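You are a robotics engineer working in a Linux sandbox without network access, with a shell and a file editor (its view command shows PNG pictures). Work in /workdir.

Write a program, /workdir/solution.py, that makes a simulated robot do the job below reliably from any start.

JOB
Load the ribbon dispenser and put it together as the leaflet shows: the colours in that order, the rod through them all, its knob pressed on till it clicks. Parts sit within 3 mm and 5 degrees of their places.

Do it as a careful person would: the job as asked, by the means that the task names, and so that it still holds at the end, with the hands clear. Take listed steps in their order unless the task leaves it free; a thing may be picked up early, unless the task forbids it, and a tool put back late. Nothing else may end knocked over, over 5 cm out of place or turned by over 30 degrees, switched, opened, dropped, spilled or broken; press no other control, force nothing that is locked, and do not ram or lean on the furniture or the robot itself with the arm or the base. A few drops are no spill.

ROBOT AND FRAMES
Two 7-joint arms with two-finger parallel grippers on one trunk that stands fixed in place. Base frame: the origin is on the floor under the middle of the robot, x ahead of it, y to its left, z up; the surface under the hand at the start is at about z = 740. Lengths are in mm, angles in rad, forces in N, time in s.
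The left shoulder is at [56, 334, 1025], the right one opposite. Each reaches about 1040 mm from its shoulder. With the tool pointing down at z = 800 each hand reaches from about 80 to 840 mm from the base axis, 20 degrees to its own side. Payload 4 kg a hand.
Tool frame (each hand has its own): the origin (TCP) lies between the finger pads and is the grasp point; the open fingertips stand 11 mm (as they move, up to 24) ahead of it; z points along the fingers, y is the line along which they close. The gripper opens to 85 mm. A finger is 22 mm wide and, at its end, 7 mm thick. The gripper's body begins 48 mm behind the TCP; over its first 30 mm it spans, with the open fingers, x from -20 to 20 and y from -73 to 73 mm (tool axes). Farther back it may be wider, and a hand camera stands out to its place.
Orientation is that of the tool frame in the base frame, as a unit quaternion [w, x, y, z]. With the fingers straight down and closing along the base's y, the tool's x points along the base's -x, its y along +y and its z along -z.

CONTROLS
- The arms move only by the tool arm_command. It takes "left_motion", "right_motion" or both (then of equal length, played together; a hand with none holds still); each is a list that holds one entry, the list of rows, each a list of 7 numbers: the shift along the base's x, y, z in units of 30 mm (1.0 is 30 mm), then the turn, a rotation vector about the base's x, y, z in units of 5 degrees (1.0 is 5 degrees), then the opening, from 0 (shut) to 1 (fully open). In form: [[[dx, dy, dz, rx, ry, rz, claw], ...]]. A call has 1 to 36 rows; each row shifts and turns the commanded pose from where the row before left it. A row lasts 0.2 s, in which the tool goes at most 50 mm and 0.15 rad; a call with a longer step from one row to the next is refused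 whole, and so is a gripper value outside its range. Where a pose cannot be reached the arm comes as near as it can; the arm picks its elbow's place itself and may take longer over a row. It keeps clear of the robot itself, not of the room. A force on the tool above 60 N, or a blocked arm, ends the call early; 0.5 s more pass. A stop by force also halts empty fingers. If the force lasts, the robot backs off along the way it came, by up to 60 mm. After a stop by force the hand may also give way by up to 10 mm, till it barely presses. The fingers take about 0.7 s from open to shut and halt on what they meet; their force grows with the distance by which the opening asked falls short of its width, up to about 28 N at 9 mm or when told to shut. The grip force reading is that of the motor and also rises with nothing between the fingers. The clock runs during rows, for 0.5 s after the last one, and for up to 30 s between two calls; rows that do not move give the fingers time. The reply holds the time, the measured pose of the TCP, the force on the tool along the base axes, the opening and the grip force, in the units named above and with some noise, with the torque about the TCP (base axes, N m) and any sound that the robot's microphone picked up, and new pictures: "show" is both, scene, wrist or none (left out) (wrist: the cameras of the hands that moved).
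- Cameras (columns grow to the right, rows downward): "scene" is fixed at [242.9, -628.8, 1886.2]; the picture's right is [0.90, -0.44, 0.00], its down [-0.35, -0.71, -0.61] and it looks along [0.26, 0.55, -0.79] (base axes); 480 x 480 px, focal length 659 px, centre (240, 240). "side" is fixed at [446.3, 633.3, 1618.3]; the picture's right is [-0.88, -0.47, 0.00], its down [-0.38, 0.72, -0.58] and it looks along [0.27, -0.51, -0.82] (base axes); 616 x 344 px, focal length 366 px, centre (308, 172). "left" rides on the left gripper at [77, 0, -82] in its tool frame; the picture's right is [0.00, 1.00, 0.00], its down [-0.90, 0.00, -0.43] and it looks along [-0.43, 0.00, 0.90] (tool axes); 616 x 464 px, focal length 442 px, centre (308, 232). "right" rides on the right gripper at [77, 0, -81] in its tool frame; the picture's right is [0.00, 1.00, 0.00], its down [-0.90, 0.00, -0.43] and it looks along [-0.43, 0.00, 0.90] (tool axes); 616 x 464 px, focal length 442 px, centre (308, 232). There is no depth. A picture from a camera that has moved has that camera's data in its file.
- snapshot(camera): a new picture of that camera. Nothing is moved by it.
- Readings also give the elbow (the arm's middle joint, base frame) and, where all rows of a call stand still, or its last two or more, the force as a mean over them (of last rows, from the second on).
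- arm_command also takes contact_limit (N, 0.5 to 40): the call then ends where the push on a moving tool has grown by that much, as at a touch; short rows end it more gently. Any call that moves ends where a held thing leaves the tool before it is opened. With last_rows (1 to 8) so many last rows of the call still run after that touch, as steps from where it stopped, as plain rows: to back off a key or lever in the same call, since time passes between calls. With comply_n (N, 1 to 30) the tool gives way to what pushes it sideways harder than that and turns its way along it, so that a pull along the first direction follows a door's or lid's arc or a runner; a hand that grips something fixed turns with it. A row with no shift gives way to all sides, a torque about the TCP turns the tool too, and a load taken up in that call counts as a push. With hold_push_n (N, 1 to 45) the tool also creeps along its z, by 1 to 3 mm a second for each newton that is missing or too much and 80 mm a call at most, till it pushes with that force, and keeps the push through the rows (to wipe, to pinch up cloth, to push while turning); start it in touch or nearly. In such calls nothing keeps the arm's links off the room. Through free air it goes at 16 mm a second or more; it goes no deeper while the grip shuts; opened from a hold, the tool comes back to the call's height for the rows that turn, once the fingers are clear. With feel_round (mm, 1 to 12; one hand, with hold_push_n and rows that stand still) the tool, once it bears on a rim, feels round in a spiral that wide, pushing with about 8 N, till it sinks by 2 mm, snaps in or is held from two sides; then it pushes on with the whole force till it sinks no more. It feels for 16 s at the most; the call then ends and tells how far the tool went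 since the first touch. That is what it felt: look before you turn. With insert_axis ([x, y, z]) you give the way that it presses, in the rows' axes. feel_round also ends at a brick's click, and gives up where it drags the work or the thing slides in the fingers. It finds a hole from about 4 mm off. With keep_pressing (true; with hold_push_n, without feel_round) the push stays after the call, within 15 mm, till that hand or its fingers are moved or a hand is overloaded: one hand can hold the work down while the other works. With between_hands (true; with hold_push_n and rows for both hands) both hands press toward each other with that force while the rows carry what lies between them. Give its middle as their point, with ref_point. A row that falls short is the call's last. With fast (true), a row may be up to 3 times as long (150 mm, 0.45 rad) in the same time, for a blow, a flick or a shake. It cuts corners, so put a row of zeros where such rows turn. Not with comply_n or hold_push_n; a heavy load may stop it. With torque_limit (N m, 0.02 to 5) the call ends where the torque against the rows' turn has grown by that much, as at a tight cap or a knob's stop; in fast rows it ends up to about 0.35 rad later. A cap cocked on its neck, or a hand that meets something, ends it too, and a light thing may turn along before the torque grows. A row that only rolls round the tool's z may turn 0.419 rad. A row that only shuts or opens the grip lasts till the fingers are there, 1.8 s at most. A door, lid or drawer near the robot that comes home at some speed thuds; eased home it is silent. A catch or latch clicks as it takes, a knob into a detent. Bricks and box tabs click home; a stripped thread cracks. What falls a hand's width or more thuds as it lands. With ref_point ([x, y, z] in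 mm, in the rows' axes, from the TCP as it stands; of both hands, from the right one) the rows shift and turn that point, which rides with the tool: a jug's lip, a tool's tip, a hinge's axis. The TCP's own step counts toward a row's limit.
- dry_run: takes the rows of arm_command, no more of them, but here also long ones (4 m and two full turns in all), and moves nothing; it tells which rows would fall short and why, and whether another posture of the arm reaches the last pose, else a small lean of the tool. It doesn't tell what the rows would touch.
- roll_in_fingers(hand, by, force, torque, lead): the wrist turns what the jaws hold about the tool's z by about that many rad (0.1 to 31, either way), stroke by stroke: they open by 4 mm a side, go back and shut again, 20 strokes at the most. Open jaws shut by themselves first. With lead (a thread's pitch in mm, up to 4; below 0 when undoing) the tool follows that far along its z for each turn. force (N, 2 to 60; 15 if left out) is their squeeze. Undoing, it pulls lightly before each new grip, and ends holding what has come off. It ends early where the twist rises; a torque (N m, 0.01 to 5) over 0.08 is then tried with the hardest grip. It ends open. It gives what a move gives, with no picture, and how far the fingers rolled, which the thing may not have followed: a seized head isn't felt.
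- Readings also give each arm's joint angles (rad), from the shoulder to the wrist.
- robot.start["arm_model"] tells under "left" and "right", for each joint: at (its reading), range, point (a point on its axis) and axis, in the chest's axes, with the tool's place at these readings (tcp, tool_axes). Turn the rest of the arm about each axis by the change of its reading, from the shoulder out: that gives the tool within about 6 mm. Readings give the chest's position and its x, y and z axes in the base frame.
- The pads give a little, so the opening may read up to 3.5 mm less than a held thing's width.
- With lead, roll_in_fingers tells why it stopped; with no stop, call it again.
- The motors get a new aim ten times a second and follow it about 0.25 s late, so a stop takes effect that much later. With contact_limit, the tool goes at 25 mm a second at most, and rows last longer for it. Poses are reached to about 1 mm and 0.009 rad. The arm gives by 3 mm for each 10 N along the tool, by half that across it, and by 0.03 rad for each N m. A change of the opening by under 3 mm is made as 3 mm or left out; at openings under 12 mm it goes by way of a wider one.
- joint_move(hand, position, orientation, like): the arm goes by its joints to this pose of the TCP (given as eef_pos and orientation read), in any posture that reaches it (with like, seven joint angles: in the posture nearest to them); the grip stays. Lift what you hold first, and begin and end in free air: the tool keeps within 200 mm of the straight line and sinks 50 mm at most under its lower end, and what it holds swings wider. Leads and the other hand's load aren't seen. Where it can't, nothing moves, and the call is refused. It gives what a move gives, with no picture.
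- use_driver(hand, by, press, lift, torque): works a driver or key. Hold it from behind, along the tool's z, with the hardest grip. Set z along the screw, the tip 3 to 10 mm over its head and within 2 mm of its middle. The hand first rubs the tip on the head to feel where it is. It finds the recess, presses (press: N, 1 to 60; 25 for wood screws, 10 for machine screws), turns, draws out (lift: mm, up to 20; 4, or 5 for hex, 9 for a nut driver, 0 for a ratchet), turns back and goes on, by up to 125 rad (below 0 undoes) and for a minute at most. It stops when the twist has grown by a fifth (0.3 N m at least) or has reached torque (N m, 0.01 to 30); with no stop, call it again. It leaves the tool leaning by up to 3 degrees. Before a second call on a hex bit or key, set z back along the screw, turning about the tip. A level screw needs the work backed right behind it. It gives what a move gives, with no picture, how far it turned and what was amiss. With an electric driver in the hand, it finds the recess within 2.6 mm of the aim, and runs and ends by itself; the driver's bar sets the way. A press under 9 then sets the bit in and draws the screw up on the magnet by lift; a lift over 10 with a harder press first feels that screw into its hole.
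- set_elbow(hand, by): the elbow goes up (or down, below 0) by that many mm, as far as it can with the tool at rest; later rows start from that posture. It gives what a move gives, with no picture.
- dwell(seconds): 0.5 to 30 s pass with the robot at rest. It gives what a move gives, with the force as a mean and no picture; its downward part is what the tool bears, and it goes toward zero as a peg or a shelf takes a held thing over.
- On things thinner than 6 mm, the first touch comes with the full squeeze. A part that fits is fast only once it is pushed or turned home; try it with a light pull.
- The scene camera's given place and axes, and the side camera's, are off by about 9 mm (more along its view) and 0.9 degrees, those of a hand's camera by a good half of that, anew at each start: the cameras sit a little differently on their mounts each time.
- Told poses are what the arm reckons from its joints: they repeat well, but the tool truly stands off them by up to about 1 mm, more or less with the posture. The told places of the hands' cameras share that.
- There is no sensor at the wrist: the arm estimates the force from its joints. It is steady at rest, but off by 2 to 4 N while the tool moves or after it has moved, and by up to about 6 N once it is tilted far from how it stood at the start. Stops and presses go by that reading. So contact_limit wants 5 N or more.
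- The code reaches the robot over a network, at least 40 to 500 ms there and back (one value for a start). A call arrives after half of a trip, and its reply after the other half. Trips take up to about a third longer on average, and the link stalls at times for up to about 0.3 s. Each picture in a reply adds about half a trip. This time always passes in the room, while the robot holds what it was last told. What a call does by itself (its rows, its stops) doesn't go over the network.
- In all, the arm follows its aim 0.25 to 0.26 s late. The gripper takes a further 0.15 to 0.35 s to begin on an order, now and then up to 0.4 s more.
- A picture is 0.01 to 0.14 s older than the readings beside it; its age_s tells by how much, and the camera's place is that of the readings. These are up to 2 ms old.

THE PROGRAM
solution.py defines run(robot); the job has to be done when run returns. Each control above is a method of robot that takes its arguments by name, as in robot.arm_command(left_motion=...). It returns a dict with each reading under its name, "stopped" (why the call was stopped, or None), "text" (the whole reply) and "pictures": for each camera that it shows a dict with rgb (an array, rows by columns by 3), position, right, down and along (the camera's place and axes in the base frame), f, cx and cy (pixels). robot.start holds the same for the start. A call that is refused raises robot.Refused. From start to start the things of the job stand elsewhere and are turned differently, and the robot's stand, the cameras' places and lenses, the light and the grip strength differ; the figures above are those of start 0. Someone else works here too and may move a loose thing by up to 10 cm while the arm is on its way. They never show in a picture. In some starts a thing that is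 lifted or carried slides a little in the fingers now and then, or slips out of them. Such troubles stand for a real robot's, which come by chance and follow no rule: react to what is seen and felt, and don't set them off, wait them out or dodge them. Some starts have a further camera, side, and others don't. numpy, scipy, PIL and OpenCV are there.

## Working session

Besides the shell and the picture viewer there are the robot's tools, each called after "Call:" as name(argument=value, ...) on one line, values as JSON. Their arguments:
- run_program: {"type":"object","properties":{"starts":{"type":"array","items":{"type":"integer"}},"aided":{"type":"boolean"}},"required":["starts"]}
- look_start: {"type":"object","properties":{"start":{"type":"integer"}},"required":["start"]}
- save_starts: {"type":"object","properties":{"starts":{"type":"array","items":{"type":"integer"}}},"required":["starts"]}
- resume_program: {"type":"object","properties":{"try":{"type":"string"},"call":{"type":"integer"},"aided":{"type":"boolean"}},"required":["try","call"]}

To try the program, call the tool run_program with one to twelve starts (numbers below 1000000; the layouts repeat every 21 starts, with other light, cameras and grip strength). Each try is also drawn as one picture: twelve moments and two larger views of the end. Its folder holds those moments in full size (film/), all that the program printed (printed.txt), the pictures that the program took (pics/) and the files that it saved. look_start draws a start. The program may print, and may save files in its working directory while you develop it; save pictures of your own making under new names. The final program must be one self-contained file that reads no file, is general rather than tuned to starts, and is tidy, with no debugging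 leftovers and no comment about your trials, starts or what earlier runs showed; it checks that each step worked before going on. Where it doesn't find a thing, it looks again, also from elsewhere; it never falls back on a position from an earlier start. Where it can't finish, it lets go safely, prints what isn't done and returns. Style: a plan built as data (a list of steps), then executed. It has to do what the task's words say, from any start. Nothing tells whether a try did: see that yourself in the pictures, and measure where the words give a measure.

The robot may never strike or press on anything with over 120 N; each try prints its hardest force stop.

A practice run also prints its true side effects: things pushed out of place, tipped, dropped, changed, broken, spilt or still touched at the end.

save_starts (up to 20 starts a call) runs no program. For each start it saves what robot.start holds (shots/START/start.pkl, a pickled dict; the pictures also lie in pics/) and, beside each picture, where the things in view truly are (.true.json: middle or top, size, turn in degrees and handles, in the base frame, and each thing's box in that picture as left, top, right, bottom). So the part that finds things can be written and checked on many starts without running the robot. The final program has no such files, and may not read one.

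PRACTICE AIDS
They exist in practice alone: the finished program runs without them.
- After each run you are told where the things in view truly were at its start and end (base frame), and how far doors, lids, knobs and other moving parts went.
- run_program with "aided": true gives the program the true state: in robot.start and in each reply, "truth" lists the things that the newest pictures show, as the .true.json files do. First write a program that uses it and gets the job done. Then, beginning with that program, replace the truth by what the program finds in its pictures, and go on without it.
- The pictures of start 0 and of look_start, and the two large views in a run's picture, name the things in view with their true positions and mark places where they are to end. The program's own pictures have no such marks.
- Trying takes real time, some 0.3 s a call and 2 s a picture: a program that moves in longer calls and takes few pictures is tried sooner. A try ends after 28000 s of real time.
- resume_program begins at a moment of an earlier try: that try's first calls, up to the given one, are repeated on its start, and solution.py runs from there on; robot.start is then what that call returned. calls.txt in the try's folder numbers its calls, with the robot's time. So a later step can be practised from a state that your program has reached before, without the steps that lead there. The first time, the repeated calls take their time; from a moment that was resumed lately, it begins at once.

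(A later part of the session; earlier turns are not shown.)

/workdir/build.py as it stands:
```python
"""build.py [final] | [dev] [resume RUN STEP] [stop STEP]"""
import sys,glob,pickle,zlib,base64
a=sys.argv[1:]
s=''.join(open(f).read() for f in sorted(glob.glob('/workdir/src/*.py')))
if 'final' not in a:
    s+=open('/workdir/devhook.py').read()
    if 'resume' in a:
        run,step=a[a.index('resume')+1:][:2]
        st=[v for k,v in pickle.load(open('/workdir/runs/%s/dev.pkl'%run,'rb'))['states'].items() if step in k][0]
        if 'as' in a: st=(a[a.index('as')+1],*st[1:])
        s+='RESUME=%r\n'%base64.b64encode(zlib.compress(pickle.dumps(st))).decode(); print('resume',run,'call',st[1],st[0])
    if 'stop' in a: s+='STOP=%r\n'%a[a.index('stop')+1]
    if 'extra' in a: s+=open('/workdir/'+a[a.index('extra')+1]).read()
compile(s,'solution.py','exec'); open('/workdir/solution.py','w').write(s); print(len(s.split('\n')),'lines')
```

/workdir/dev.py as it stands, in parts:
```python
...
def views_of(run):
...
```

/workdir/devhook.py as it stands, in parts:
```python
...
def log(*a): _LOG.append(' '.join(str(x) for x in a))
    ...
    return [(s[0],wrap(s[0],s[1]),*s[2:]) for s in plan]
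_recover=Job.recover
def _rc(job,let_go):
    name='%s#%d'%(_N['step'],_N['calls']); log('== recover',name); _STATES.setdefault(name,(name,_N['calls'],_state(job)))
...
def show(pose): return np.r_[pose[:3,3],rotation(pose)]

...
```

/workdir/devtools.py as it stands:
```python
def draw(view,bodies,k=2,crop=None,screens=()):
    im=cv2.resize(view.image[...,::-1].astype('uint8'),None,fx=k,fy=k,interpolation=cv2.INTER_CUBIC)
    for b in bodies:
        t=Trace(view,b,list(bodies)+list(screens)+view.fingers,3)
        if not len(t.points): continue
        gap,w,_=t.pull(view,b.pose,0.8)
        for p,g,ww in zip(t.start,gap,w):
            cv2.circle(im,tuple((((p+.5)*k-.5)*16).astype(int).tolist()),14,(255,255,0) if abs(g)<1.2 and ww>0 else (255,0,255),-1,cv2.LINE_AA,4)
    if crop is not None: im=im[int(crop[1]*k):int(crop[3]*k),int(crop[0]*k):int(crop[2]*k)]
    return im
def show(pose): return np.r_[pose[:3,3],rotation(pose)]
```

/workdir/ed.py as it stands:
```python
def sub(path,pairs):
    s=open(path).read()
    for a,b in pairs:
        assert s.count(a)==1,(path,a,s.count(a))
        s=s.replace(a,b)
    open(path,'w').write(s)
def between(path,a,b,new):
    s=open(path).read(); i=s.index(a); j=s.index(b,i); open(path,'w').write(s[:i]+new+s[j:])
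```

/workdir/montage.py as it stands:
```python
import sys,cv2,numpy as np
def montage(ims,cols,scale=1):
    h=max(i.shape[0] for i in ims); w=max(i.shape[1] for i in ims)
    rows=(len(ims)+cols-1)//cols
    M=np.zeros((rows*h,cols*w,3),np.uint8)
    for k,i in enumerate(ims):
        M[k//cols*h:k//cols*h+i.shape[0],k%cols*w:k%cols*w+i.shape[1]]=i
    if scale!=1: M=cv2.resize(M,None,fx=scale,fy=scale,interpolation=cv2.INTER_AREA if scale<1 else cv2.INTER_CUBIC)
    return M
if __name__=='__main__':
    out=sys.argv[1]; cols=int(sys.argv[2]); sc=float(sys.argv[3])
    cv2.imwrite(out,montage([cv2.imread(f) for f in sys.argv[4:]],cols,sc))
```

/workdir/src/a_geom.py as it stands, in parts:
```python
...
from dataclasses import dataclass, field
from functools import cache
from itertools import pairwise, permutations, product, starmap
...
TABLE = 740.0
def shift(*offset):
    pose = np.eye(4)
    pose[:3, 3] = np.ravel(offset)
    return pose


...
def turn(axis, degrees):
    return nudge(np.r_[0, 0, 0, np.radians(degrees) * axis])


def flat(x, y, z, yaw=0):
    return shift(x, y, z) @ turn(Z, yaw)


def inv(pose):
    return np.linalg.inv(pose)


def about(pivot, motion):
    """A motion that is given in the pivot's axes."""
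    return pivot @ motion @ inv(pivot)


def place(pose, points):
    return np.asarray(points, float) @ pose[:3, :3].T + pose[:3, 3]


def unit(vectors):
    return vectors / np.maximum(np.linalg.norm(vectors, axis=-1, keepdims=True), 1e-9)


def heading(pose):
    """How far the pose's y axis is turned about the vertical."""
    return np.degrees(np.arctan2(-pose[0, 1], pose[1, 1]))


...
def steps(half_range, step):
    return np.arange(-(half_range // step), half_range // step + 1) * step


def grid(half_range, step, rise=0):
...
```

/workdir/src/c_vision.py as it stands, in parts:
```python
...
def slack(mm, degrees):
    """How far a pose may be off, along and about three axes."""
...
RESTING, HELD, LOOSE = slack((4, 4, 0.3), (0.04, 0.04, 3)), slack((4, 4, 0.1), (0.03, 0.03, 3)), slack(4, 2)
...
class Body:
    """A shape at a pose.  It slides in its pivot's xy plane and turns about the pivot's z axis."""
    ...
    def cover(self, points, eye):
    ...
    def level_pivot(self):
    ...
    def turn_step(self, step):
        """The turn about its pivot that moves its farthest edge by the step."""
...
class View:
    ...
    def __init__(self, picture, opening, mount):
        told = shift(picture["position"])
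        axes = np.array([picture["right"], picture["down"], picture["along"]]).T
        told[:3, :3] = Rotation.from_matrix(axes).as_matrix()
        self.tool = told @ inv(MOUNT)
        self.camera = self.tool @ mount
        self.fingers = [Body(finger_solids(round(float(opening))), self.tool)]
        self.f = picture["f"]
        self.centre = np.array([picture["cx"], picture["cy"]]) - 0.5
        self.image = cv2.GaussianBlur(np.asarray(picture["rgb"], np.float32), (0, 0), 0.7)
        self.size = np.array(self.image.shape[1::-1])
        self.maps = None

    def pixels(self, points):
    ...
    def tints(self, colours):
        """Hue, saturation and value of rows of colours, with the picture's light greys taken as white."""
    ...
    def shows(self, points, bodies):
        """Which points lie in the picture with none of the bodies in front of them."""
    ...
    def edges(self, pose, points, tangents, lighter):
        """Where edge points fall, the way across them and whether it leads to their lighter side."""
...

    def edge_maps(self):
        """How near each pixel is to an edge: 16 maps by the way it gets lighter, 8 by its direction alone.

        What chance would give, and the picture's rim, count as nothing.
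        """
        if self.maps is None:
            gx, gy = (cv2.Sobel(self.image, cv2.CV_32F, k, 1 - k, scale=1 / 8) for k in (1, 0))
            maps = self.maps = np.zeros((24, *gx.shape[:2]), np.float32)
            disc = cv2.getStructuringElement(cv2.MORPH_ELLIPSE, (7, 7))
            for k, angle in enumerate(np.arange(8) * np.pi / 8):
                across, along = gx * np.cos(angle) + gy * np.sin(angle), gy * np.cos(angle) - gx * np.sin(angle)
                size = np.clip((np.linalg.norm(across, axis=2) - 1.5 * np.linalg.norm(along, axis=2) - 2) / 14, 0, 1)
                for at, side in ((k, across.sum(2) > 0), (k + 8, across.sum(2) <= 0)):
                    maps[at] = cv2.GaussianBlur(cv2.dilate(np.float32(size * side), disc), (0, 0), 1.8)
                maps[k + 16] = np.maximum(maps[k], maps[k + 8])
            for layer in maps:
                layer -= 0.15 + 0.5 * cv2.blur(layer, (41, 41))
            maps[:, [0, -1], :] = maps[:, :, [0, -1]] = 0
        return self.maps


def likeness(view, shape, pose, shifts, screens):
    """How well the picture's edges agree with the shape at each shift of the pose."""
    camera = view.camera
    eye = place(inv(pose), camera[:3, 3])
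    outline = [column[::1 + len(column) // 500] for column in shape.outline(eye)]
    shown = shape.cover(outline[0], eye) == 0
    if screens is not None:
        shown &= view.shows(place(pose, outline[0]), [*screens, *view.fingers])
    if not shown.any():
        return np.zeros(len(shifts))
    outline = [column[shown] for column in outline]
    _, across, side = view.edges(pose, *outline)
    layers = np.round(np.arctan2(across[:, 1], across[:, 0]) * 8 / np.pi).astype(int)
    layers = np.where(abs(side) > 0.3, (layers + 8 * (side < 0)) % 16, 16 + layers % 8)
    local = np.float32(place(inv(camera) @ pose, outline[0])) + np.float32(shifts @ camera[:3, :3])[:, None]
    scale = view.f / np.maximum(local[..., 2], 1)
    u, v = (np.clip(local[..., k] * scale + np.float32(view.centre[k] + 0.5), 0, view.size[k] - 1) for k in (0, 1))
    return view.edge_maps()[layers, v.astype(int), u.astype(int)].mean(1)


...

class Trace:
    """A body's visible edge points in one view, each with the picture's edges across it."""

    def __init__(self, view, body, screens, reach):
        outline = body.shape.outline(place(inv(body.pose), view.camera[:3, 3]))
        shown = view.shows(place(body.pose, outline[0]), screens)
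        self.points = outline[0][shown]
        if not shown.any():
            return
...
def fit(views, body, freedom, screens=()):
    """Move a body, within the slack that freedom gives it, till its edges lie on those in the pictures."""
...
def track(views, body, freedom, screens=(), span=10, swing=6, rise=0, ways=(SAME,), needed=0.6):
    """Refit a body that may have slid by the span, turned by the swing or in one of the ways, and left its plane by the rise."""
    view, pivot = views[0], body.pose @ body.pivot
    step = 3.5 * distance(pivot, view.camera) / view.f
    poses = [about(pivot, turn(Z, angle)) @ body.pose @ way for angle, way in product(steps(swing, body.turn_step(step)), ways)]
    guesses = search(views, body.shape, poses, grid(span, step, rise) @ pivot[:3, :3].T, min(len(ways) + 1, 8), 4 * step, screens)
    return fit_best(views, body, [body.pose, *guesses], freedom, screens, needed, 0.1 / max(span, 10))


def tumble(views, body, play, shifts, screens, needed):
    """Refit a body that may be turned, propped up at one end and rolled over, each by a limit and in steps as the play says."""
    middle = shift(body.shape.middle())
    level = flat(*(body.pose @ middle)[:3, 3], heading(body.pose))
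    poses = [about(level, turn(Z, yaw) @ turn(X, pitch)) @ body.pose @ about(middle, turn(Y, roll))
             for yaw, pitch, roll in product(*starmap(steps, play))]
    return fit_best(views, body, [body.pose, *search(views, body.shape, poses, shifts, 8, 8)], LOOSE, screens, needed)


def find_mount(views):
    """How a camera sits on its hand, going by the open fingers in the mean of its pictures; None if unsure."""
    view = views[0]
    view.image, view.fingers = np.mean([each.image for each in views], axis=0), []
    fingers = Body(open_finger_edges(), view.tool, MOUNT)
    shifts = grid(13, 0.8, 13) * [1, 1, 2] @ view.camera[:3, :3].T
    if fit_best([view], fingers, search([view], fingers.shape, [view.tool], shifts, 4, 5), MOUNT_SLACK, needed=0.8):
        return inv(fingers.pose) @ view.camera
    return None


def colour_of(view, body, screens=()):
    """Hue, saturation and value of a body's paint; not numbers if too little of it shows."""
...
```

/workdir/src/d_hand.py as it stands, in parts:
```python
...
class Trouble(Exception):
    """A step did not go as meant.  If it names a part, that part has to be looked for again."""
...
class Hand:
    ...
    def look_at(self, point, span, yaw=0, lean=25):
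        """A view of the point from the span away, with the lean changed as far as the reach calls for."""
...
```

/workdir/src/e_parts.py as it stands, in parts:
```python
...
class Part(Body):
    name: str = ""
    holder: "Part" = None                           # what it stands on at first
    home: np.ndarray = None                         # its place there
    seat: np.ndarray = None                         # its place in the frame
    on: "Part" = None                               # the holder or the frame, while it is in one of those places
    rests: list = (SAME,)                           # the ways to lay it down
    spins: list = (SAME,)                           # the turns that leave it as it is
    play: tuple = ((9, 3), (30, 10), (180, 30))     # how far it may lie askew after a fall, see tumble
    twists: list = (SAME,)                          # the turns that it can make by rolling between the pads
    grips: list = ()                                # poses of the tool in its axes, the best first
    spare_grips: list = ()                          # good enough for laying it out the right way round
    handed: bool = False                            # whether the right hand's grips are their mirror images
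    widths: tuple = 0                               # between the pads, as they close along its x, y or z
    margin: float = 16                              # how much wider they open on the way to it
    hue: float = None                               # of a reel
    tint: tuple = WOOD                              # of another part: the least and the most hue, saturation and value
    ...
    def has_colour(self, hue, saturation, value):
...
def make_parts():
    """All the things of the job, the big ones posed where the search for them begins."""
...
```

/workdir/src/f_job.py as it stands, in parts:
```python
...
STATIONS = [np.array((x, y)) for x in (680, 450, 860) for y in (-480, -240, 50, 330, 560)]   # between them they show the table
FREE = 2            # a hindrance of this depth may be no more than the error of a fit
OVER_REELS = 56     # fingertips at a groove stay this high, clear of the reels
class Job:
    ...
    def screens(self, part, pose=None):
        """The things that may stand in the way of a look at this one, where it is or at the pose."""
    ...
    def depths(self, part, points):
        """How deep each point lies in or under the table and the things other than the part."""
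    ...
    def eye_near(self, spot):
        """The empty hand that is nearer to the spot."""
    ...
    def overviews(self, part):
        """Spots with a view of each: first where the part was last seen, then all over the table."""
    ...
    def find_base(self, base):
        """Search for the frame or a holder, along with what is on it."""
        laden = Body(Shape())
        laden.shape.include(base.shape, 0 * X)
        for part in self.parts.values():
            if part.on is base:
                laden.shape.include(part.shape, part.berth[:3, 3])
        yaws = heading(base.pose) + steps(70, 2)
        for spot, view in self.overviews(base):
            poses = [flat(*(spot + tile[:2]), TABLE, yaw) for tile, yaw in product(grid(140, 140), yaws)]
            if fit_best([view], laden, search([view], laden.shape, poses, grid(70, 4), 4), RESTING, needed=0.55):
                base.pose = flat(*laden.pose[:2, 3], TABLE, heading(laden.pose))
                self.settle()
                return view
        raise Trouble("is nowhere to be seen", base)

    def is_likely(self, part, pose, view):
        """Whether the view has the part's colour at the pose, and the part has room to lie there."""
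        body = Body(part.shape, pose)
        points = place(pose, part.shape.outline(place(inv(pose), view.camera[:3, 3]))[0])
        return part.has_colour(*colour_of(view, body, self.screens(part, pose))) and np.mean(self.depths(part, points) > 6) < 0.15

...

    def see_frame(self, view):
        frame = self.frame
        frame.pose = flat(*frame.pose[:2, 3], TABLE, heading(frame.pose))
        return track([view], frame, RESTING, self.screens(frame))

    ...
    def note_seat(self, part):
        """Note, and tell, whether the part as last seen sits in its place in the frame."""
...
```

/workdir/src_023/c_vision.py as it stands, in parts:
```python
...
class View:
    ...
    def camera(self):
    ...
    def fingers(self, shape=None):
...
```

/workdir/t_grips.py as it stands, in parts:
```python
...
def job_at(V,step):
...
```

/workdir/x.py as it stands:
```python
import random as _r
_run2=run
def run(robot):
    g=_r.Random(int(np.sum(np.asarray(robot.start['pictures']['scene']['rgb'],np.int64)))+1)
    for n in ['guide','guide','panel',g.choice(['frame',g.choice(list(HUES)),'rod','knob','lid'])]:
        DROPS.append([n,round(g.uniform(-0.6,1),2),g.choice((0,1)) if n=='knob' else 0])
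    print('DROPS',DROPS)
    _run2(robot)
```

```bash
cd /workdir && python - <<'E'
from ed import *
between('src/c_vision.py','def likeness(','class Trace:','''def glance(view, maps, layers, points, shifts):
    """The mean of the maps' layers where the points fall, for each shift of them."""
    local = np.float32(place(inv(view.camera), points)) + np.float32(shifts @ view.camera[:3, :3])[:, None]
    scale = view.f / np.maximum(local[..., 2], 1)
    u, v = (np.clip(local[..., k] * scale + np.float32(view.centre[k] + 0.5), 0, view.size[k] - 1) for k in (0, 1))
    return maps[layers, v.astype(int), u.astype(int)].sum(1) / max(len(points), 1)


def likeness(view, shape, pose, shifts, screens=None):
    """How well the picture's edges agree with the shape at each shift of the pose."""
    eye = place(inv(pose), view.camera[:3, 3])
    outline = [column[::1 + len(column) // 500] for column in shape.outline(eye)]
    shown = shape.cover(outline[0], eye) == 0
    if screens is not None:
        shown &= view.shows(place(pose, outline[0]), [*screens, *view.fingers])
    outline = [column[shown] for column in outline]
    _, across, side = view.edges(pose, *outline)
    layers = np.round(np.arctan2(across[:, 1], across[:, 0]) * 8 / np.pi).astype(int)
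    layers = np.where(abs(side) > 0.3, (layers + 8 * (side < 0)) % 16, 16 + layers % 8)
    return glance(view, view.edge_maps, layers, place(pose, outline[0]), shifts)


def with_colour(views, has_colour):
    """A measure of likeness that also asks for a colour on the shape's paint."""
    maps = {view: view.colour_map(has_colour)[None] for view in views}

    def measure(view, shape, pose, shifts):
        paint = place(pose, shape.paint)
        shares = glance(view, maps[view], 0, paint[view.shows(paint, [Body(shape, pose)])], shifts)
        scores, enough = shares / 2 - 1, shares > 0.35
        if enough.any():
            scores[enough] += 1 + likeness(view, shape, pose, shifts[enough])
        return scores
    return measure


def search(views, shape, poses, shifts, keep=1, apart=12, measure=likeness):
    """The likeliest of the poses, each tried at each of the shifts."""
    scores = np.array([sum(measure(view, shape, pose, shifts) for view in views) for pose in poses])
    spots = np.float32([pose[:3, 3] for pose in poses])[:, None] + np.float32(shifts)
    found = []
    while len(found) < keep and scores.max() > -0.5:
        at = np.unravel_index(scores.argmax(), scores.shape)
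        found.append(shift(shifts[at[1]]) @ poses[at[0]])
        scores[np.linalg.norm(spots - spots[at], axis=2) < apart] = -1
    return found


''')
between('src/c_vision.py','    def edge_maps(self):','def glance(','''    @cached_property
    def edge_maps(self):
        """How near each pixel is to an edge: 16 maps by the way it gets lighter, 8 by its direction alone.

        What chance would give, and the picture's rim, count as nothing.
        """
        gx, gy = (cv2.Sobel(self.image, cv2.CV_32F, k, 1 - k, scale=1 / 8) for k in (1, 0))
        maps = np.zeros((24, *gx.shape[:2]), np.float32)
        disc = cv2.getStructuringElement(cv2.MORPH_ELLIPSE, (7, 7))
        for k, angle in enumerate(np.arange(8) * np.pi / 8):
            across, along = gx * np.cos(angle) + gy * np.sin(angle), gy * np.cos(angle) - gx * np.sin(angle)
            size = np.clip((np.linalg.norm(across, axis=2) - 1.5 * np.linalg.norm(along, axis=2) - 2) / 14, 0, 1)
            for at, side in ((k, across.sum(2) > 0), (k + 8, across.sum(2) <= 0)):
                maps[at] = cv2.GaussianBlur(cv2.dilate(np.float32(size * side), disc), (0, 0), 1.8)
            maps[k + 16] = np.maximum(maps[k], maps[k + 8])
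        for layer in maps:
            layer -= 0.15 + 0.5 * cv2.blur(layer, (41, 41))
        maps[:, [0, -1], :] = maps[:, :, [0, -1]] = 0
        return maps

    def colour_map(self, has_colour):
        """Where the picture has a colour, but for its rim and the fingers."""
        found = cv2.blur(np.float32(has_colour(*self.tints(cv2.blur(self.image, (3, 3))))), (5, 5))
        for corners in np.reshape(self.fingers[0].shape.corners, (-1, 8, 3)):
            cv2.fillConvexPoly(found, cv2.convexHull(np.int32(self.pixels(place(self.tool, corners)))), 0)
        found[[0, -1], :] = found[:, [0, -1]] = 0
        return found


''')
between('src/c_vision.py','def tumble(','def find_mount(','''def tumbles(shape, pose, play):
    """The pose turned, propped up at one end and rolled over; the play gives a limit and a step for each."""
    middle = shift(shape.middle())
    level = flat(*(pose @ middle)[:3, 3], heading(pose))
    return [about(level, turn(Z, yaw) @ turn(X, pitch)) @ pose @ about(middle, turn(Y, roll))
            for yaw, pitch, roll in product(*starmap(steps, play))]


''')
sub('src/c_vision.py',[("        self.maps = None\n",""),
("    guesses = search(views, body.shape, poses, grid(span, step, rise) @ pivot[:3, :3].T, min(len(ways) + 1, 8), 4 * step, screens)\n",
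"    shifts = grid(span, step, rise) @ pivot[:3, :3].T\n    guesses = search(views, body.shape, poses, shifts, min(len(ways) + 1, 8), 4 * step, partial(likeness, screens=screens))\n")])
sub('src/a_geom.py',[("from functools import cache","from functools import cache, cached_property, partial")])
sub('src/e_parts.py',[("see tumble","see tumbles")])
between('src/f_job.py','    def is_likely(self','    def see_frame(self','''    def is_likely(self, part, trial, view):
        """Whether the view has the part's colour where a trial fit puts it, and it has room to lie there."""
        points = place(trial.pose, part.shape.outline(1000 * unit(X + Z))[0])
        colour = colour_of(view, trial, self.screens(part, trial.pose))
        return part.has_colour(*colour) and np.mean(self.depths(part, points) > 6) < 0.15

    def make_out(self, part, views, pose, shifts, needed):
        """Fit a part that may lie askew near the pose; tells whether some likely fit is good enough."""
        poses, measure = tumbles(part.shape, pose, part.play), with_colour(views, part.has_colour)
        trials = [Body(part.shape, guess) for guess in [pose, *search(views, part.shape, poses, shifts, 8, 8, measure)]]
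        for trial in trials:
            fit(views, trial, LOOSE, self.screens(part, trial.pose))
        likely = [trial for trial in trials if trial.match >= needed and self.is_likely(part, trial, views[-1])]
        if likely:
            part.pose = max(likely, key=lambda trial: trial.seen * (trial.match - 0.4)).pose
            part.level_pivot()
        return bool(likely)

    def confirm(self, part):
        """Whether two closer views show the part at about its pose; then it takes the pose that they show."""
        middle = place(part.pose, part.shape.middle())
        with suppress(Trouble):
            views = [self.eye_near(middle).look_at(middle, 290, 0, lean) for lean in (44, 8)]
            self.see_frame(views[0])
            track(views, part, LOOSE, self.screens(part), span=24, rise=24, needed=0.3)
            return self.make_out(part, views, part.pose, grid(7, 2.3, 7), 0.6)
        return False

    def find_part(self, part):
        """Search for a loose part: where it was, in its places, and lying anywhere."""
        at_home, part.on = part.on is part.holder, None
        if at_home:
            self.find_base(part.holder)
        known = [part.pose, part.holder.pose @ part.home, self.frame.pose @ part.seat]
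        yaws = heading(part.pose) + steps(180, min(12, part.turn_step(5)))
        for spot, view in self.overviews(part):
            poses = known + [flat(*(spot + tile[:2]), TABLE + 4, yaw) @ rest for tile, yaw, rest in product(TILES, yaws, part.rests)]
            for pose in search([view], part.shape, poses, WITHIN_TILE, 4, 40, with_colour([view], part.has_colour)):
                nearer = 30 * unit(view.camera[:3, 3] - pose[:3, 3])
                if self.make_out(part, [view], pose, np.vstack([grid(36, 4), grid(36, 4) + nearer]), 0.5) and self.confirm(part):
                    return self.note_seat(part)
        part.pose = known[0]
        raise Trouble("is nowhere to be seen", part)

''')
sub('src/f_job.py',[("product(grid(140, 140), yaws)]","product(TILES, yaws)]"),("poses, grid(70, 4), 4), RESTING","poses, WITHIN_TILE, 4), RESTING"),
("FREE = 2 ","TILES, WITHIN_TILE = grid(140, 140), grid(70, 4)                                        # between them they cover a view\nFREE = 2 ")])
sub('devhook.py',[("_recover=Job.recover\n","""_mo=Job.make_out
def _mo2(job,part,views,pose,shifts,needed):
    ok=_mo(job,part,views,pose,shifts,needed); b=Body(part.shape,part.pose if ok else pose); fit(views,b,slack(0.01,0.01),job.screens(part,b.pose))
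    log('  out p%d'%_N['pics'],part.name,'OK' if ok else 'FAIL','m%.2f n%d'%(b.match,b.seen),'mid',place(b.pose,b.shape.middle()).round(),'z-row',b.pose[2,:3],'yaw %.0f'%heading(b.pose))
    for v in views:
        if ok: v.drawn=[x for x in getattr(v,'drawn',[]) if x[0] is not part]+[(part,part.pose,[])]
    return ok
Job.make_out=_mo2
_recover=Job.recover
""")])
E
cat > t_find.py <<'E'
"""t_find.py run recover-state-substring part overview_pic"""
from t_grips import *
def spot_of(v):
    c=v.camera; d=c[:3,:3]@np.array([0,-0.08,1]); return (c[:3,3]+d*(TABLE-c[2,3])/d[2])[:2]
def test(run,state,name,pics,out=None):
    V=views_of(run)
    for n in pics:
        job=job_at(V,state); p=job.parts[name]; p.on=None; v=V[n]; t=time.time(); res=[]
        job.overviews=lambda part:[(spot_of(v),v)]
        def conf(part):
            b=Body(p.shape,p.pose); fit([v],b,slack(.01,.01),job.screens(p)); res.append(b); return b.match>0.75
        job.confirm=conf
        with suppress(Trouble): job.find_part(p)
        print(run,name,'p%d'%n,'%.0fs'%(time.time()-t),[('%.2f'%b.match,b.seen,place(b.pose,b.shape.middle()).round().tolist(),b.pose[2,:3].round(2).tolist()) for b in res])
if __name__=='__main__': test(sys.argv[1],sys.argv[2],sys.argv[3],[int(a) for a in sys.argv[4:]])
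E
(python t_find.py 030_start0 '#222' guide 46 & python t_find.py 030_start3 '#215' guide 45  & wait);  (python t_find.py 030_start7 '#165' knob 37 & python t_find.py 030_start6 '#69' 'yellow reel' 17 & wait); (python t_find.py 030_start1 '#135' rod 33 & python t_find.py 030_start1 '#274' 'lid' 60 & wait); (python t_find.py 029_start22 'panel#' panel 64 & python t_find.py 030_start4 '#271' guide 64 & wait); python t_find.py 030_start5 '#201' guide 42
```

```text
030_start0 guide p46 24s [('0.97', 375, [440.0, -29.0, 785.0], [0.92, -0.39, -0.0])]
030_start3 guide p45 30s [('0.93', 347, [585.0, 3.0, 747.0], [1.0, -0.03, 0.06])]
030_start6 yellow reel p17 4s [('0.75', 301, [692.0, 193.0, 761.0], [-0.01, 0.95, -0.31])]
030_start7 knob p37 4s [('0.63', 134, [619.0, -14.0, 784.0], [0.0, 0.05, 1.0])]
030_start1 lid p60 3s [('0.92', 357, [669.0, -196.0, 767.0], [-0.02, 0.14, 0.99])]
030_start1 rod p33 6s [('0.93', 326, [653.0, -350.0, 781.0], [-0.0, -0.1, 0.99])]
029_start22 panel p64 11s [('1.00', 313, [597.0, 121.0, 748.0], [1.0, 0.07, 0.01])]
030_start4 guide p64 48s [('0.78', 369, [758.0, -181.0, 768.0], [0.0, 0.01, 1.0])]
030_start5 guide p42 51s [('0.83', 317, [758.0, -283.0, 765.0], [0.0, -0.01, -1.0])]
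```

```bash
cd /workdir && cat > t6.py <<'E'
from t_find import *
import dev,t_find,t_grips
_f=dev.fit
def f(views,body,*a):
    p0=body.pose; _f(views,body,*a); print('  ',place(p0,body.shape.middle()).round(),p0[2,:3].round(2),'->',place(body.pose,body.shape.middle()).round(),'%.2f'%body.match,body.seen,'score %.2f'%M(views[0],body.shape,p0,np.zeros((1,3)))[0])
dev.fit=f
V=views_of('030_start7'); v=V[37]; p=make_parts()['knob']; M=with_colour([v],p.has_colour); b=Body(p.shape,V[44].drawn['knob']); f([v],b,LOOSE); f([v],b,LOOSE)
t_find.views_of=lambda r:V
test('030_start7','#165','knob',[37])
E
python t6.py | cut -c1-130 | head -14
```

```text
   [615. -14. 750.] [ 0.   -1.    0.01] -> [614. -14. 751.] 0.92 108 score 0.63
   [614. -14. 751.] [-0.02 -1.   -0.  ] -> [614. -14. 751.] 0.90 109 score 0.60
   [512. -75. 755.] [0. 0. 1.] -> [514. -73. 754.] 0.33 10 score -0.86
   [512. -75. 755.] [0.   0.26 0.97] -> [514. -75. 755.] 0.37 13 score 0.67
   [512. -39. 755.] [0. 0. 1.] -> [514. -37. 755.] 0.27 10 score 0.69
   [517. -71. 784.] [0.   0.26 0.97] -> [519. -73. 784.] 0.60 63 score 0.64
   [508. -75. 755.] [ 0.   -0.97  0.26] -> [506. -77. 756.] 0.03 1 score 0.61
   [517. -39. 784.] [0. 0. 1.] -> [516. -38. 784.] 0.90 87 score 0.65
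   [508. -75. 755.] [-0.    0.97  0.26] -> [508. -75. 755.] 0.00 0 score -0.83
   [512. -71. 755.] [-0.   -0.26  0.97] -> [512. -71. 755.] 0.00 0 score 0.62
   [512. -91. 755.] [0. 0. 1.] -> [512. -91. 755.] 0.00 0 score 0.60
   [616. -18. 754.] [ 0. -1.  0.] -> [620. -20. 752.] 0.58 108 score 0.67
   [616. -18. 754.] [ 0. -1.  0.] -> [620. -20. 752.] 0.60 108 score 0.67
   [612. -14. 754.] [-0.   -0.97 -0.26] -> [609. -16. 752.] 0.53 111 score 0.65
```

```bash
cd /workdir && python - <<'E'
from ed import *
sub('src/f_job.py',[("poses, shifts, 8, 8, measure)","poses, shifts, 14, 5, measure)"),("span=24, rise=24, needed=0.3","span=24, rise=40, needed=0.3")])
E
python t_find.py 030_start7 '#165' knob 37; python build.py extra x.py
```

```text
030_start7 knob p37 3s [('0.81', 110, [613.0, -17.0, 784.0], [0.01, -0.96, -0.27])]
1612 lines
```

Call:
run_program(starts=[8,9,10,11,12,13])

```text
start 8: the program ran to its end; ended at 913 s after 298 calls; force stops 0; side effects: none; picture: runs/031_start8/film.png
truly, at the start (base frame, mm): dispenser frame middle [636.0, 54.0, 782.0], turned -87.0 degrees; ribbon reel middle [646.0, 412.0, 777.0], turned 177.0 degrees; ribbon reel middle [550.0, 352.0, 777.0], turned 177.0 degrees; ribbon reel middle [642.0, 347.0, 777.0], turned 177.0 degrees; ribbon reel middle [558.0, 482.0, 777.0], turned 177.0 degrees; ribbon reel middle [650.0, 477.0, 777.0], turned 177.0 degrees; ribbon reel middle [554.0, 417.0, 777.0], turned 177.0 degrees; back panel middle [729.0, 407.0, 781.0], turned -93.0 degrees; notched guide middle [655.0, -225.0, 766.0], turned -90.0 degrees; reel rod middle [606.0, -225.0, 764.0], turned 0.0 degrees; dispenser lid middle [738.0, -225.0, 773.0], turned -90.0 degrees; end knob middle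 [555.0, -225.0, 759.0], turned 180.0 degrees; reel rack middle [629.0, 413.0, 752.0], turned -93.0 degrees
truly, at the end (base frame, mm): dispenser frame middle [451.0, -2.0, 782.0], turned -90.0 degrees; ribbon reel middle [450.0, 83.0, 781.0], turned -180.0 degrees; ribbon reel middle [451.0, 49.0, 781.0], turned -180.0 degrees; ribbon reel middle [450.0, 16.0, 781.0], turned 176.0 degrees; ribbon reel middle [450.0, -18.0, 781.0], turned 0.0 degrees; ribbon reel middle [450.0, -52.0, 781.0], turned -180.0 degrees; ribbon reel middle [451.0, -87.0, 781.0], turned 0.0 degrees; back panel middle [728.0, 407.0, 781.0], turned -93.0 degrees; notched guide middle [611.0, -41.0, 742.0], turned 0.0 degrees; reel rod middle [450.0, -6.0, 780.0], turned 0.0 degrees; dispenser lid middle [739.0, -206.0, 773.0], turned -89.0 degrees; end knob middle [450.0, 123.0, 780.0], turned -180.0 degrees; reel rack middle [628.0, 413.0, 752.0], turned -93.0 degrees; rod board middle [660.0, -200.0, 752.0], turned -90.0 degrees
DROPS [['guide', 0.33, 0], ['guide', 0.97, 0], ['panel', -0.4, 0], ['knob', 0.62, 0]]
[p32 c142] lay the knob on the mat: the knob was dropped on purpose at 0.62
[p41 c195] slot in the guide: the guide was dropped on purpose at 0.33
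[p45 c210] slot in the guide: the guide was dropped on purpose at 0.97
[p49 c224] slot in the guide: the guide is not between the fingers
[p53 c239] slot in the guide: the guide is not between the fingers
[p57 c253] slot in the guide: the guide is not between the fingers
[p61 c266] slot in the guide: the guide is not between the fingers
[p65 c280] slot in the guide: the guide is not between the fingers
[p69 c294] slot in the guide: the guide is not between the fingers
Not done: slot in the guide; draw the rack within reach; slot in the back panel; put the rack back; put the lid on
calls 298 pics 69 clock 913 real 1421

start 9: the program ran to its end; ended at 1057 s after 366 calls; force stops 0; side effects: none; picture: runs/031_start9/film.png
truly, at the start (base frame, mm): dispenser frame middle [642.0, -38.0, 782.0], turned -114.0 degrees; ribbon reel middle [696.0, 295.0, 777.0], turned 179.0 degrees; ribbon reel middle [603.0, 232.0, 777.0], turned 179.0 degrees; ribbon reel middle [695.0, 230.0, 777.0], turned 179.0 degrees; ribbon reel middle [605.0, 362.0, 777.0], turned 179.0 degrees; ribbon reel middle [697.0, 360.0, 777.0], turned 179.0 degrees; ribbon reel middle [604.0, 297.0, 777.0], turned 179.0 degrees; back panel middle [779.0, 294.0, 781.0], turned -91.0 degrees; notched guide middle [705.0, -325.0, 766.0], turned -90.0 degrees; reel rod middle [656.0, -325.0, 764.0], turned 0.0 degrees; dispenser lid middle [788.0, -325.0, 773.0], turned -90.0 degrees; end knob middle [605.0, -325.0, 759.0], turned 180.0 degrees; rod board middle [710.0, -325.0, 752.0], turned -90.0 degrees
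truly, at the end (base frame, mm): dispenser frame middle [499.0, 0.0, 782.0], turned -91.0 degrees; ribbon reel middle [500.0, 84.0, 781.0], turned -1.0 degrees; ribbon reel middle [499.0, 51.0, 781.0], turned 179.0 degrees; ribbon reel middle [499.0, 17.0, 781.0], turned 180.0 degrees; ribbon reel middle [499.0, -18.0, 781.0], turned 179.0 degrees; ribbon reel middle [499.0, -52.0, 781.0], turned -1.0 degrees; ribbon reel middle [498.0, -86.0, 781.0], turned 180.0 degrees; back panel middle [535.0, 0.0, 785.0], turned -91.0 degrees; notched guide middle [461.0, 0.0, 770.0], turned 89.0 degrees; reel rod middle [498.0, -4.0, 780.0], turned -1.0 degrees; dispenser lid middle [499.0, -1.0, 831.0], turned -91.0 degrees; end knob middle [500.0, 125.0, 780.0], turned 179.0 degrees; reel rack middle [680.0, 296.0, 752.0], turned -91.0 degrees; rod board middle [709.0, -325.0, 752.0], turned -90.0 degrees
DROPS [['guide', -0.56, 0], ['guide', -0.35, 0], ['panel', -0.13, 0], ['green', -0.08, 0]]
[p19 c79] load the green reel: the green reel was dropped on purpose at -0.08
[p38 c172] press the knob on: the knob slipped out of the fingers
[p45 c218] slot in the guide: the guide was dropped on purpose at -0.56
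[p49 c231] slot in the guide: the guide was dropped on purpose at -0.35
[p54 c251] slot in the guide: the guide is not on the mat
[p68 c307] slot in the back panel: the panel was dropped on purpose at -0.13
The dispenser is loaded and put together.
calls 366 pics 83 clock 1057 real 1433

start 10: the program ran to its end; ended at 1073 s after 382 calls; force stops 0; side effects: none; picture: runs/031_start10/film.png
truly, at the start (base frame, mm): dispenser frame middle [651.0, 13.0, 782.0], turned -101.0 degrees; ribbon reel middle [718.0, 319.0, 777.0], turned -175.0 degrees; ribbon reel middle [632.0, 246.0, 777.0], turned -175.0 degrees; ribbon reel middle [724.0, 254.0, 777.0], turned -175.0 degrees; ribbon reel middle [621.0, 376.0, 777.0], turned -175.0 degrees; ribbon reel middle [713.0, 384.0, 777.0], turned -175.0 degrees; ribbon reel middle [627.0, 311.0, 777.0], turned -175.0 degrees; back panel middle [801.0, 326.0, 781.0], turned -85.0 degrees; notched guide middle [705.0, -325.0, 766.0], turned -90.0 degrees; reel rod middle [656.0, -325.0, 764.0], turned 0.0 degrees; dispenser lid middle [788.0, -325.0, 773.0], turned -90.0 degrees; end knob middle [605.0, -325.0, 759.0], turned 180.0 degrees; reel rack middle [701.0, 317.0, 752.0], turned -85.0 degrees
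truly, at the end (base frame, mm): dispenser frame middle [493.0, -8.0, 782.0], turned -92.0 degrees; ribbon reel middle [497.0, 78.0, 781.0], turned 178.0 degrees; ribbon reel middle [496.0, 43.0, 781.0], turned 178.0 degrees; ribbon reel middle [493.0, 10.0, 781.0], turned 178.0 degrees; ribbon reel middle [492.0, -25.0, 781.0], turned 178.0 degrees; ribbon reel middle [492.0, -59.0, 781.0], turned 179.0 degrees; ribbon reel middle [491.0, -93.0, 781.0], turned 179.0 degrees; back panel middle [530.0, -10.0, 785.0], turned 88.0 degrees; notched guide middle [457.0, -6.0, 770.0], turned -92.0 degrees; reel rod middle [493.0, -11.0, 780.0], turned -2.0 degrees; dispenser lid middle [494.0, -8.0, 831.0], turned -92.0 degrees; end knob middle [496.0, 117.0, 780.0], turned 178.0 degrees; reel rack middle [702.0, 318.0, 752.0], turned -85.0 degrees; rod board middle [710.0, -325.0, 752.0], turned -90.0 degrees
DROPS [['guide', 0.54, 0], ['guide', 0.78, 0], ['panel', 0.78, 0], ['lid', 0.15, 0]]
[p37 c194] slot in the guide: the guide was dropped on purpose at 0.54
[p41 c207] slot in the guide: the guide was dropped on purpose at 0.78
[p49 c232] slot in the guide: the guide is not between the fingers
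[p63 c295] slot in the back panel: the panel was dropped on purpose at 0.78
[p76 c349] put the lid on: the lid was dropped on purpose at 0.15
The dispenser is loaded and put together.
calls 382 pics 84 clock 1073 real 1484

start 11: the program ran to its end; ended at 824 s after 255 calls; force stops 0; side effects: none; picture: runs/031_start11/film.png
truly, at the start (base frame, mm): dispenser frame middle [695.0, 71.0, 782.0], turned -113.0 degrees; ribbon reel middle [753.0, 368.0, 777.0], turned -172.0 degrees; ribbon reel middle [671.0, 291.0, 777.0], turned -172.0 degrees; ribbon reel middle [762.0, 304.0, 777.0], turned -172.0 degrees; ribbon reel middle [653.0, 420.0, 777.0], turned -172.0 degrees; ribbon reel middle [744.0, 433.0, 777.0], turned -172.0 degrees; ribbon reel middle [662.0, 356.0, 777.0], turned -172.0 degrees; back panel middle [835.0, 379.0, 781.0], turned -82.0 degrees; notched guide middle [758.0, -249.0, 766.0], turned -90.0 degrees; reel rod middle [708.0, -249.0, 764.0], turned 0.0 degrees; dispenser lid middle [841.0, -249.0, 773.0], turned -90.0 degrees; end knob middle [657.0, -249.0, 759.0], turned 180.0 degrees; reel rack middle [736.0, 366.0, 752.0], turned -82.0 degrees
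truly, at the end (base frame, mm): dispenser frame middle [499.0, -2.0, 782.0], turned -90.0 degrees; ribbon reel middle [500.0, 83.0, 781.0], turned 0.0 degrees; ribbon reel middle [500.0, 49.0, 781.0], turned 0.0 degrees; ribbon reel middle [499.0, 16.0, 781.0], turned 180.0 degrees; ribbon reel middle [498.0, -18.0, 781.0], turned 0.0 degrees; ribbon reel middle [498.0, -52.0, 781.0], turned 0.0 degrees; ribbon reel middle [499.0, -87.0, 781.0], turned 0.0 degrees; back panel middle [836.0, 380.0, 781.0], turned -82.0 degrees; notched guide middle [758.0, -245.0, 768.0], turned -107.0 degrees; reel rod middle [499.0, -5.0, 780.0], turned 0.0 degrees; dispenser lid middle [842.0, -249.0, 773.0], turned -91.0 degrees; end knob middle [499.0, 124.0, 780.0], turned 0.0 degrees; reel rack middle [737.0, 366.0, 752.0], turned -82.0 degrees; rod board middle [763.0, -249.0, 752.0], turned -90.0 degrees
DROPS [['guide', -0.38, 0], ['guide', 0.29, 0], ['panel', 0.36, 0], ['knob', -0.44, 1]]
[p34 c157] press the knob on: the knob was dropped on purpose at -0.44
[p41 c195] slot in the guide: the guide was dropped on purpose at -0.38
[p44 c203] slot in the guide: the guide cannot be gripped where it lies
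[p47 c211] slot in the guide: the guide cannot be gripped where it lies
[p50 c219] slot in the guide: the guide cannot be gripped where it lies
[p53 c227] slot in the guide: the guide cannot be gripped where it lies
[p56 c235] slot in the guide: the guide cannot be gripped where it lies
[p59 c243] slot in the guide: the guide cannot be gripped where it lies
[p62 c251] slot in the guide: the guide cannot be gripped where it lies
Not done: slot in the guide; draw the rack within reach; slot in the back panel; put the rack back; put the lid on
calls 255 pics 62 clock 824 real 1363

start 12: the program ran to its end; ended at 1046 s after 374 calls; force stops 0; side effects: none; picture: runs/031_start12/film.png
truly, at the start (base frame, mm): dispenser frame middle [697.0, 2.0, 782.0], turned -74.0 degrees; ribbon reel middle [739.0, 312.0, 777.0], turned -169.0 degrees; ribbon reel middle [662.0, 230.0, 777.0], turned -169.0 degrees; ribbon reel middle [752.0, 248.0, 777.0], turned -169.0 degrees; ribbon reel middle [636.0, 357.0, 777.0], turned -169.0 degrees; ribbon reel middle [726.0, 375.0, 777.0], turned -169.0 degrees; ribbon reel middle [649.0, 294.0, 777.0], turned -169.0 degrees; back panel middle [820.0, 328.0, 781.0], turned -79.0 degrees; notched guide middle [755.0, -325.0, 766.0], turned -90.0 degrees; reel rod middle [706.0, -325.0, 764.0], turned 0.0 degrees; dispenser lid middle [838.0, -325.0, 773.0], turned -90.0 degrees; end knob middle [655.0, -325.0, 759.0], turned 180.0 degrees
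truly, at the end (base frame, mm): dispenser frame middle [500.0, 4.0, 782.0], turned -90.0 degrees; ribbon reel middle [500.0, 89.0, 781.0], turned -180.0 degrees; ribbon reel middle [500.0, 55.0, 781.0], turned -180.0 degrees; ribbon reel middle [501.0, 21.0, 781.0], turned -180.0 degrees; ribbon reel middle [500.0, -13.0, 781.0], turned -180.0 degrees; ribbon reel middle [501.0, -47.0, 781.0], turned -180.0 degrees; ribbon reel middle [501.0, -81.0, 781.0], turned -180.0 degrees; back panel middle [537.0, 5.0, 785.0], turned 90.0 degrees; notched guide middle [463.0, 4.0, 770.0], turned 90.0 degrees; reel rod middle [501.0, 1.0, 780.0], turned 0.0 degrees; dispenser lid middle [502.0, 5.0, 835.0], turned -89.0 degrees; end knob middle [500.0, 129.0, 780.0], turned -180.0 degrees; reel rack middle [723.0, 308.0, 752.0], turned -79.0 degrees; rod board middle [752.0, -319.0, 752.0], turned -90.0 degrees
DROPS [['guide', 0.14, 0], ['guide', 0.2, 0], ['panel', 0.85, 0], ['rod', 0.44, 0]]
[p28 c116] thread the rod: the rod was dropped on purpose at 0.44
[p41 c203] slot in the guide: the guide was dropped on purpose at 0.14
[p47 c220] slot in the guide: the guide was dropped on purpose at 0.20
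[p51 c235] slot in the guide: the guide is not between the fingers
[p55 c248] slot in the guide: the guide is not between the fingers
[p69 c306] slot in the back panel: the panel was dropped on purpose at 0.85
The dispenser is loaded and put together.
calls 374 pics 87 clock 1046 real 1462

start 13: the program ran to its end; ended at 912 s after 348 calls; force stops 0; side effects: none; picture: runs/031_start13/film.png
truly, at the start (base frame, mm): dispenser frame middle [628.0, 31.0, 782.0], turned -91.0 degrees; ribbon reel middle [656.0, 330.0, 777.0], turned 178.0 degrees; ribbon reel middle [562.0, 269.0, 777.0], turned 178.0 degrees; ribbon reel middle [654.0, 265.0, 777.0], turned 178.0 degrees; ribbon reel middle [566.0, 398.0, 777.0], turned 178.0 degrees; ribbon reel middle [658.0, 395.0, 777.0], turned 178.0 degrees; ribbon reel middle [564.0, 334.0, 777.0], turned 178.0 degrees; back panel middle [739.0, 327.0, 781.0], turned -92.0 degrees; notched guide middle [655.0, -263.0, 766.0], turned -90.0 degrees; reel rod middle [606.0, -264.0, 764.0], turned 0.0 degrees; dispenser lid middle [738.0, -263.0, 773.0], turned -90.0 degrees; end knob middle [555.0, -264.0, 759.0], turned -180.0 degrees; reel rack middle [639.0, 331.0, 752.0], turned -92.0 degrees; rod board middle [660.0, -263.0, 752.0], turned -90.0 degrees; ribbon dispenser leaflet middle [907.0, 13.0, 873.0], turned -90.0 degrees
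truly, at the end (base frame, mm): dispenser frame middle [452.0, -6.0, 782.0], turned -91.0 degrees; ribbon reel middle [452.0, 80.0, 781.0], turned -1.0 degrees; ribbon reel middle [452.0, 45.0, 781.0], turned 0.0 degrees; ribbon reel middle [452.0, 12.0, 781.0], turned 179.0 degrees; ribbon reel middle [452.0, -24.0, 781.0], turned 180.0 degrees; ribbon reel middle [452.0, -57.0, 781.0], turned 0.0 degrees; ribbon reel middle [451.0, -91.0, 781.0], turned 180.0 degrees; back panel middle [489.0, -7.0, 785.0], turned -91.0 degrees; notched guide middle [415.0, -6.0, 770.0], turned 89.0 degrees; reel rod middle [451.0, -9.0, 780.0], turned -1.0 degrees; dispenser lid middle [451.0, -5.0, 831.0], turned -91.0 degrees; end knob middle [452.0, 119.0, 780.0], turned 0.0 degrees; reel rack middle [640.0, 331.0, 752.0], turned -92.0 degrees; rod board middle [661.0, -263.0, 752.0], turned -90.0 degrees
DROPS [['guide', -0.57, 0], ['guide', 0.63, 0], ['panel', 0.8, 0], ['knob', 0.03, 1]]
[p34 c160] press the knob on: the knob was dropped on purpose at 0.03
[p43 c216] slot in the guide: the guide was dropped on purpose at -0.57
[p47 c229] slot in the guide: the guide was dropped on purpose at 0.63
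[p59 c285] slot in the back panel: the panel was dropped on purpose at 0.80
The dispenser is loaded and put together.
calls 348 pics 73 clock 912 real 1232
```

```bash
cd /workdir && ./L 031_start12 "put the lid" 175; python montage.py v/a.png 2 1 runs/031_start12/f086.jpg runs/031_start12/f087.jpg
```

```text
== put the lid on (call 341, t967)
 c342 t970 l n8 d[-231.2 41.9 7.6] r[0. 25. 0.] @ [431.6, 351.2, 1020.8] F [0.5, 0.1, 0.1] o 85.2 
 c343 t974 r n13 d[406.9 25. -156.] r[-0. -16. -0.2] @ [837.5, -324.2, 863.9] F [0.7, 1.5, 1.8] o 40.4 
 fit p80 lid OK m0.88 n304 [833.38 -319.94 760.68 0.02 0. 0.08] moved [-6.34 5.09 0.68 0.02 0. 0.27]
 c345 t978 r n10 d[-6.2 5.4 -68.7] r[0. 0. 0.3] @ [830.6, -319.0, 794.9] F [1.9, 0.1, 1.7] o 40.4 {'cl': 8} 
 c346 t979 r n1 d[0. 0. 0.] @ [830.5, -319.3, 795.8] F [0.3, 0.9, 1.1] o 21.6 
 c347 t981 r n6 d[-0.1 0.3 84.4] r[-0.1 -0.2 -0.1] @ [830.2, -318.2, 880.3] F [2.0, -0.3, -0.6] o 21.6 
 c348 t985 r n17 d[-331.7 323.9 27.7] r[0.1 -0. 0.2] @ [498.8, 4.9, 907.1] F [1.0, -0.1, -0.9] o 21.6 
 c349 t989 l n9 d[-38.3 -175.4 -31.5] r[-0. -44. -0.] @ [393.2, 175.2, 989.2] F [0.2, 0.4, 0.1] o 85.2 
 c351 t993 l n10 d[157.6 -0.6 29.7] r[0. 52. -0.] @ [551.0, 174.3, 1018.3] F [-0.2, 1.4, -0.5] o 85.2 
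 fit p82 frame OK m0.67 n407 [501.27 3.36 739.91 -0.01 -0. 0.29] moved [-0.43 -1.17 -0.09 -0.01 -0. 0.1]
 fit p82 lid FAIL m0.67 n247 [501.82 4.55 871.99 0. -0.23 -0.] moved [-0. 0. -0. 0. -0. -0.]
 fit p82 lid OK m0.67 n247 [498.99 3.71 872.52 -0.49 2.21 1.81] moved [-2.83 -0.83 0.53 -0.48 2.43 1.81]
 c353 t1002 r n3 d[0.2 -0.3 0.6] r[0.5 -2.4 -1.7] @ [499.2, 4.5, 907.1] F [1.0, -0.9, -1.4] o 21.6 
 c354 t1005 l n10 d[-159. -0.8 -28.7] r[0. -52. 0.] @ [391.2, 173.4, 989.3] F [0.4, 0.3, 0.3] o 85.2 
 c356 t1009 l n10 d[157.3 -0.1 30.1] r[0. 52. -0.] @ [549.2, 174.1, 1020.0] F [-0.1, 0.5, 0.0] o 85.2 
 fit p84 frame OK m0.74 n436 [501.26 3.38 739.91 -0.01 0. 0.38] moved [0.79 -0.32 -0.09 -0.01 0. 0.09]
 fit p84 lid FAIL m0.67 n242 [500.78 3.47 872.57 -0.19 -0.13 0.46] moved [0. -0. 0. 0. -0. 0.]
 fit p84 lid OK m0.67 n242 [500.82 2.98 872.05 -0.01 0.3 0.69] moved [0.04 -0.48 -0.52 0.18 0.42 0.23]
 c358 t1019 r n1 d[-0.1 0.5 0.7] r[-0.2 -0.4 -0.1] @ [499.2, 4.9, 909.0] F [2.2, -0.5, -2.6] o 21.6 
 c359 t1021 r n4 d[0. 0. -35.] @ [499.2, 4.9, 872.8] F [2.5, 0.2, 1.3] o 21.6 
 c360 t1023 r n6 d[-0. -0. -20.] @ [500.5, 5.3, 857.6] F [3.2, -0.1, 6.7] o 21.6 {'cl': 7} 
 fit p85 frame OK m0.81 n394 [500.25 3.25 740. 0.01 -0. 0.47] moved [-0.45 -0.32 -0. 0.01 -0. 0.09]
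 fit p85 lid OK m0.90 n174 [501.65 3.63 819.75 -0.31 0. 0.41] moved [-0.82 0.06 -2.83 0.01 0.26 0.]
 c362 t1025 r n1 d[-0.6 -0.4 -1.9] r[0. -0.3 0.1] @ [500.4, 5.3, 857.6] F [3.2, -0.2, 9.3] o 21.6 {'cl': 7} 
 c363 t1029 r n20 d[-0. 0. -1.] @ [500.2, 5.4, 857.5] F [1.5, -2.1, 11.4] o 21.6 
 c364 t1030 r n1 d[-0.5 0. -0.9] @ [500.2, 5.5, 857.5] F [1.7, -1.8, 10.7] o 21.6 {'cl': 7} 
 fit p86 frame OK m0.79 n390 [500.18 3.34 740. 0. -0. 0.47] moved [-0.08 0.09 0. 0. -0. 0.]
 fit p86 lid OK m0.91 n174 [501.4 3.99 819.71 -0.03 0.02 0.23] moved [-0.41 0. 0.05 0.03 0.72 0.01]
 c366 t1034 r n1 d[0. 0. 0.] @ [500.0, 5.5, 857.5] F [0.9, -0.4, 1.2] o 40.4 
 c367 t1035 r n2 d[0. 0. 70.] @ [498.4, 4.4, 920.3] F [-0.1, 0.4, -0.5] o 40.4 
 c368 t1038 r n11 d[-68.7 -354.3 98.9] r[-0.1 19.7 1.6] @ [429.3, -350.9, 1019.2] F [0.6, 0.9, -0.7] o 40.4 
 c369 t1039 l n5 d[5.1 -119.8 -17.7] @ [553.8, 54.2, 1001.6] F [-0.2, 2.0, 0.4] o 85.2 
 fit p87 frame OK m0.77 n724 [499.91 3.55 739.73 0.01 -0.01 0.39] moved [-0.26 0.21 -0.27 0.01 -0.01 -0.08]
 fit p87 lid OK m0.81 n387 [500.21 3.59 818.22 -1.35 1.38 0.78] moved [0.31 0.04 1.49 -1.35 1.39 0.39]
```

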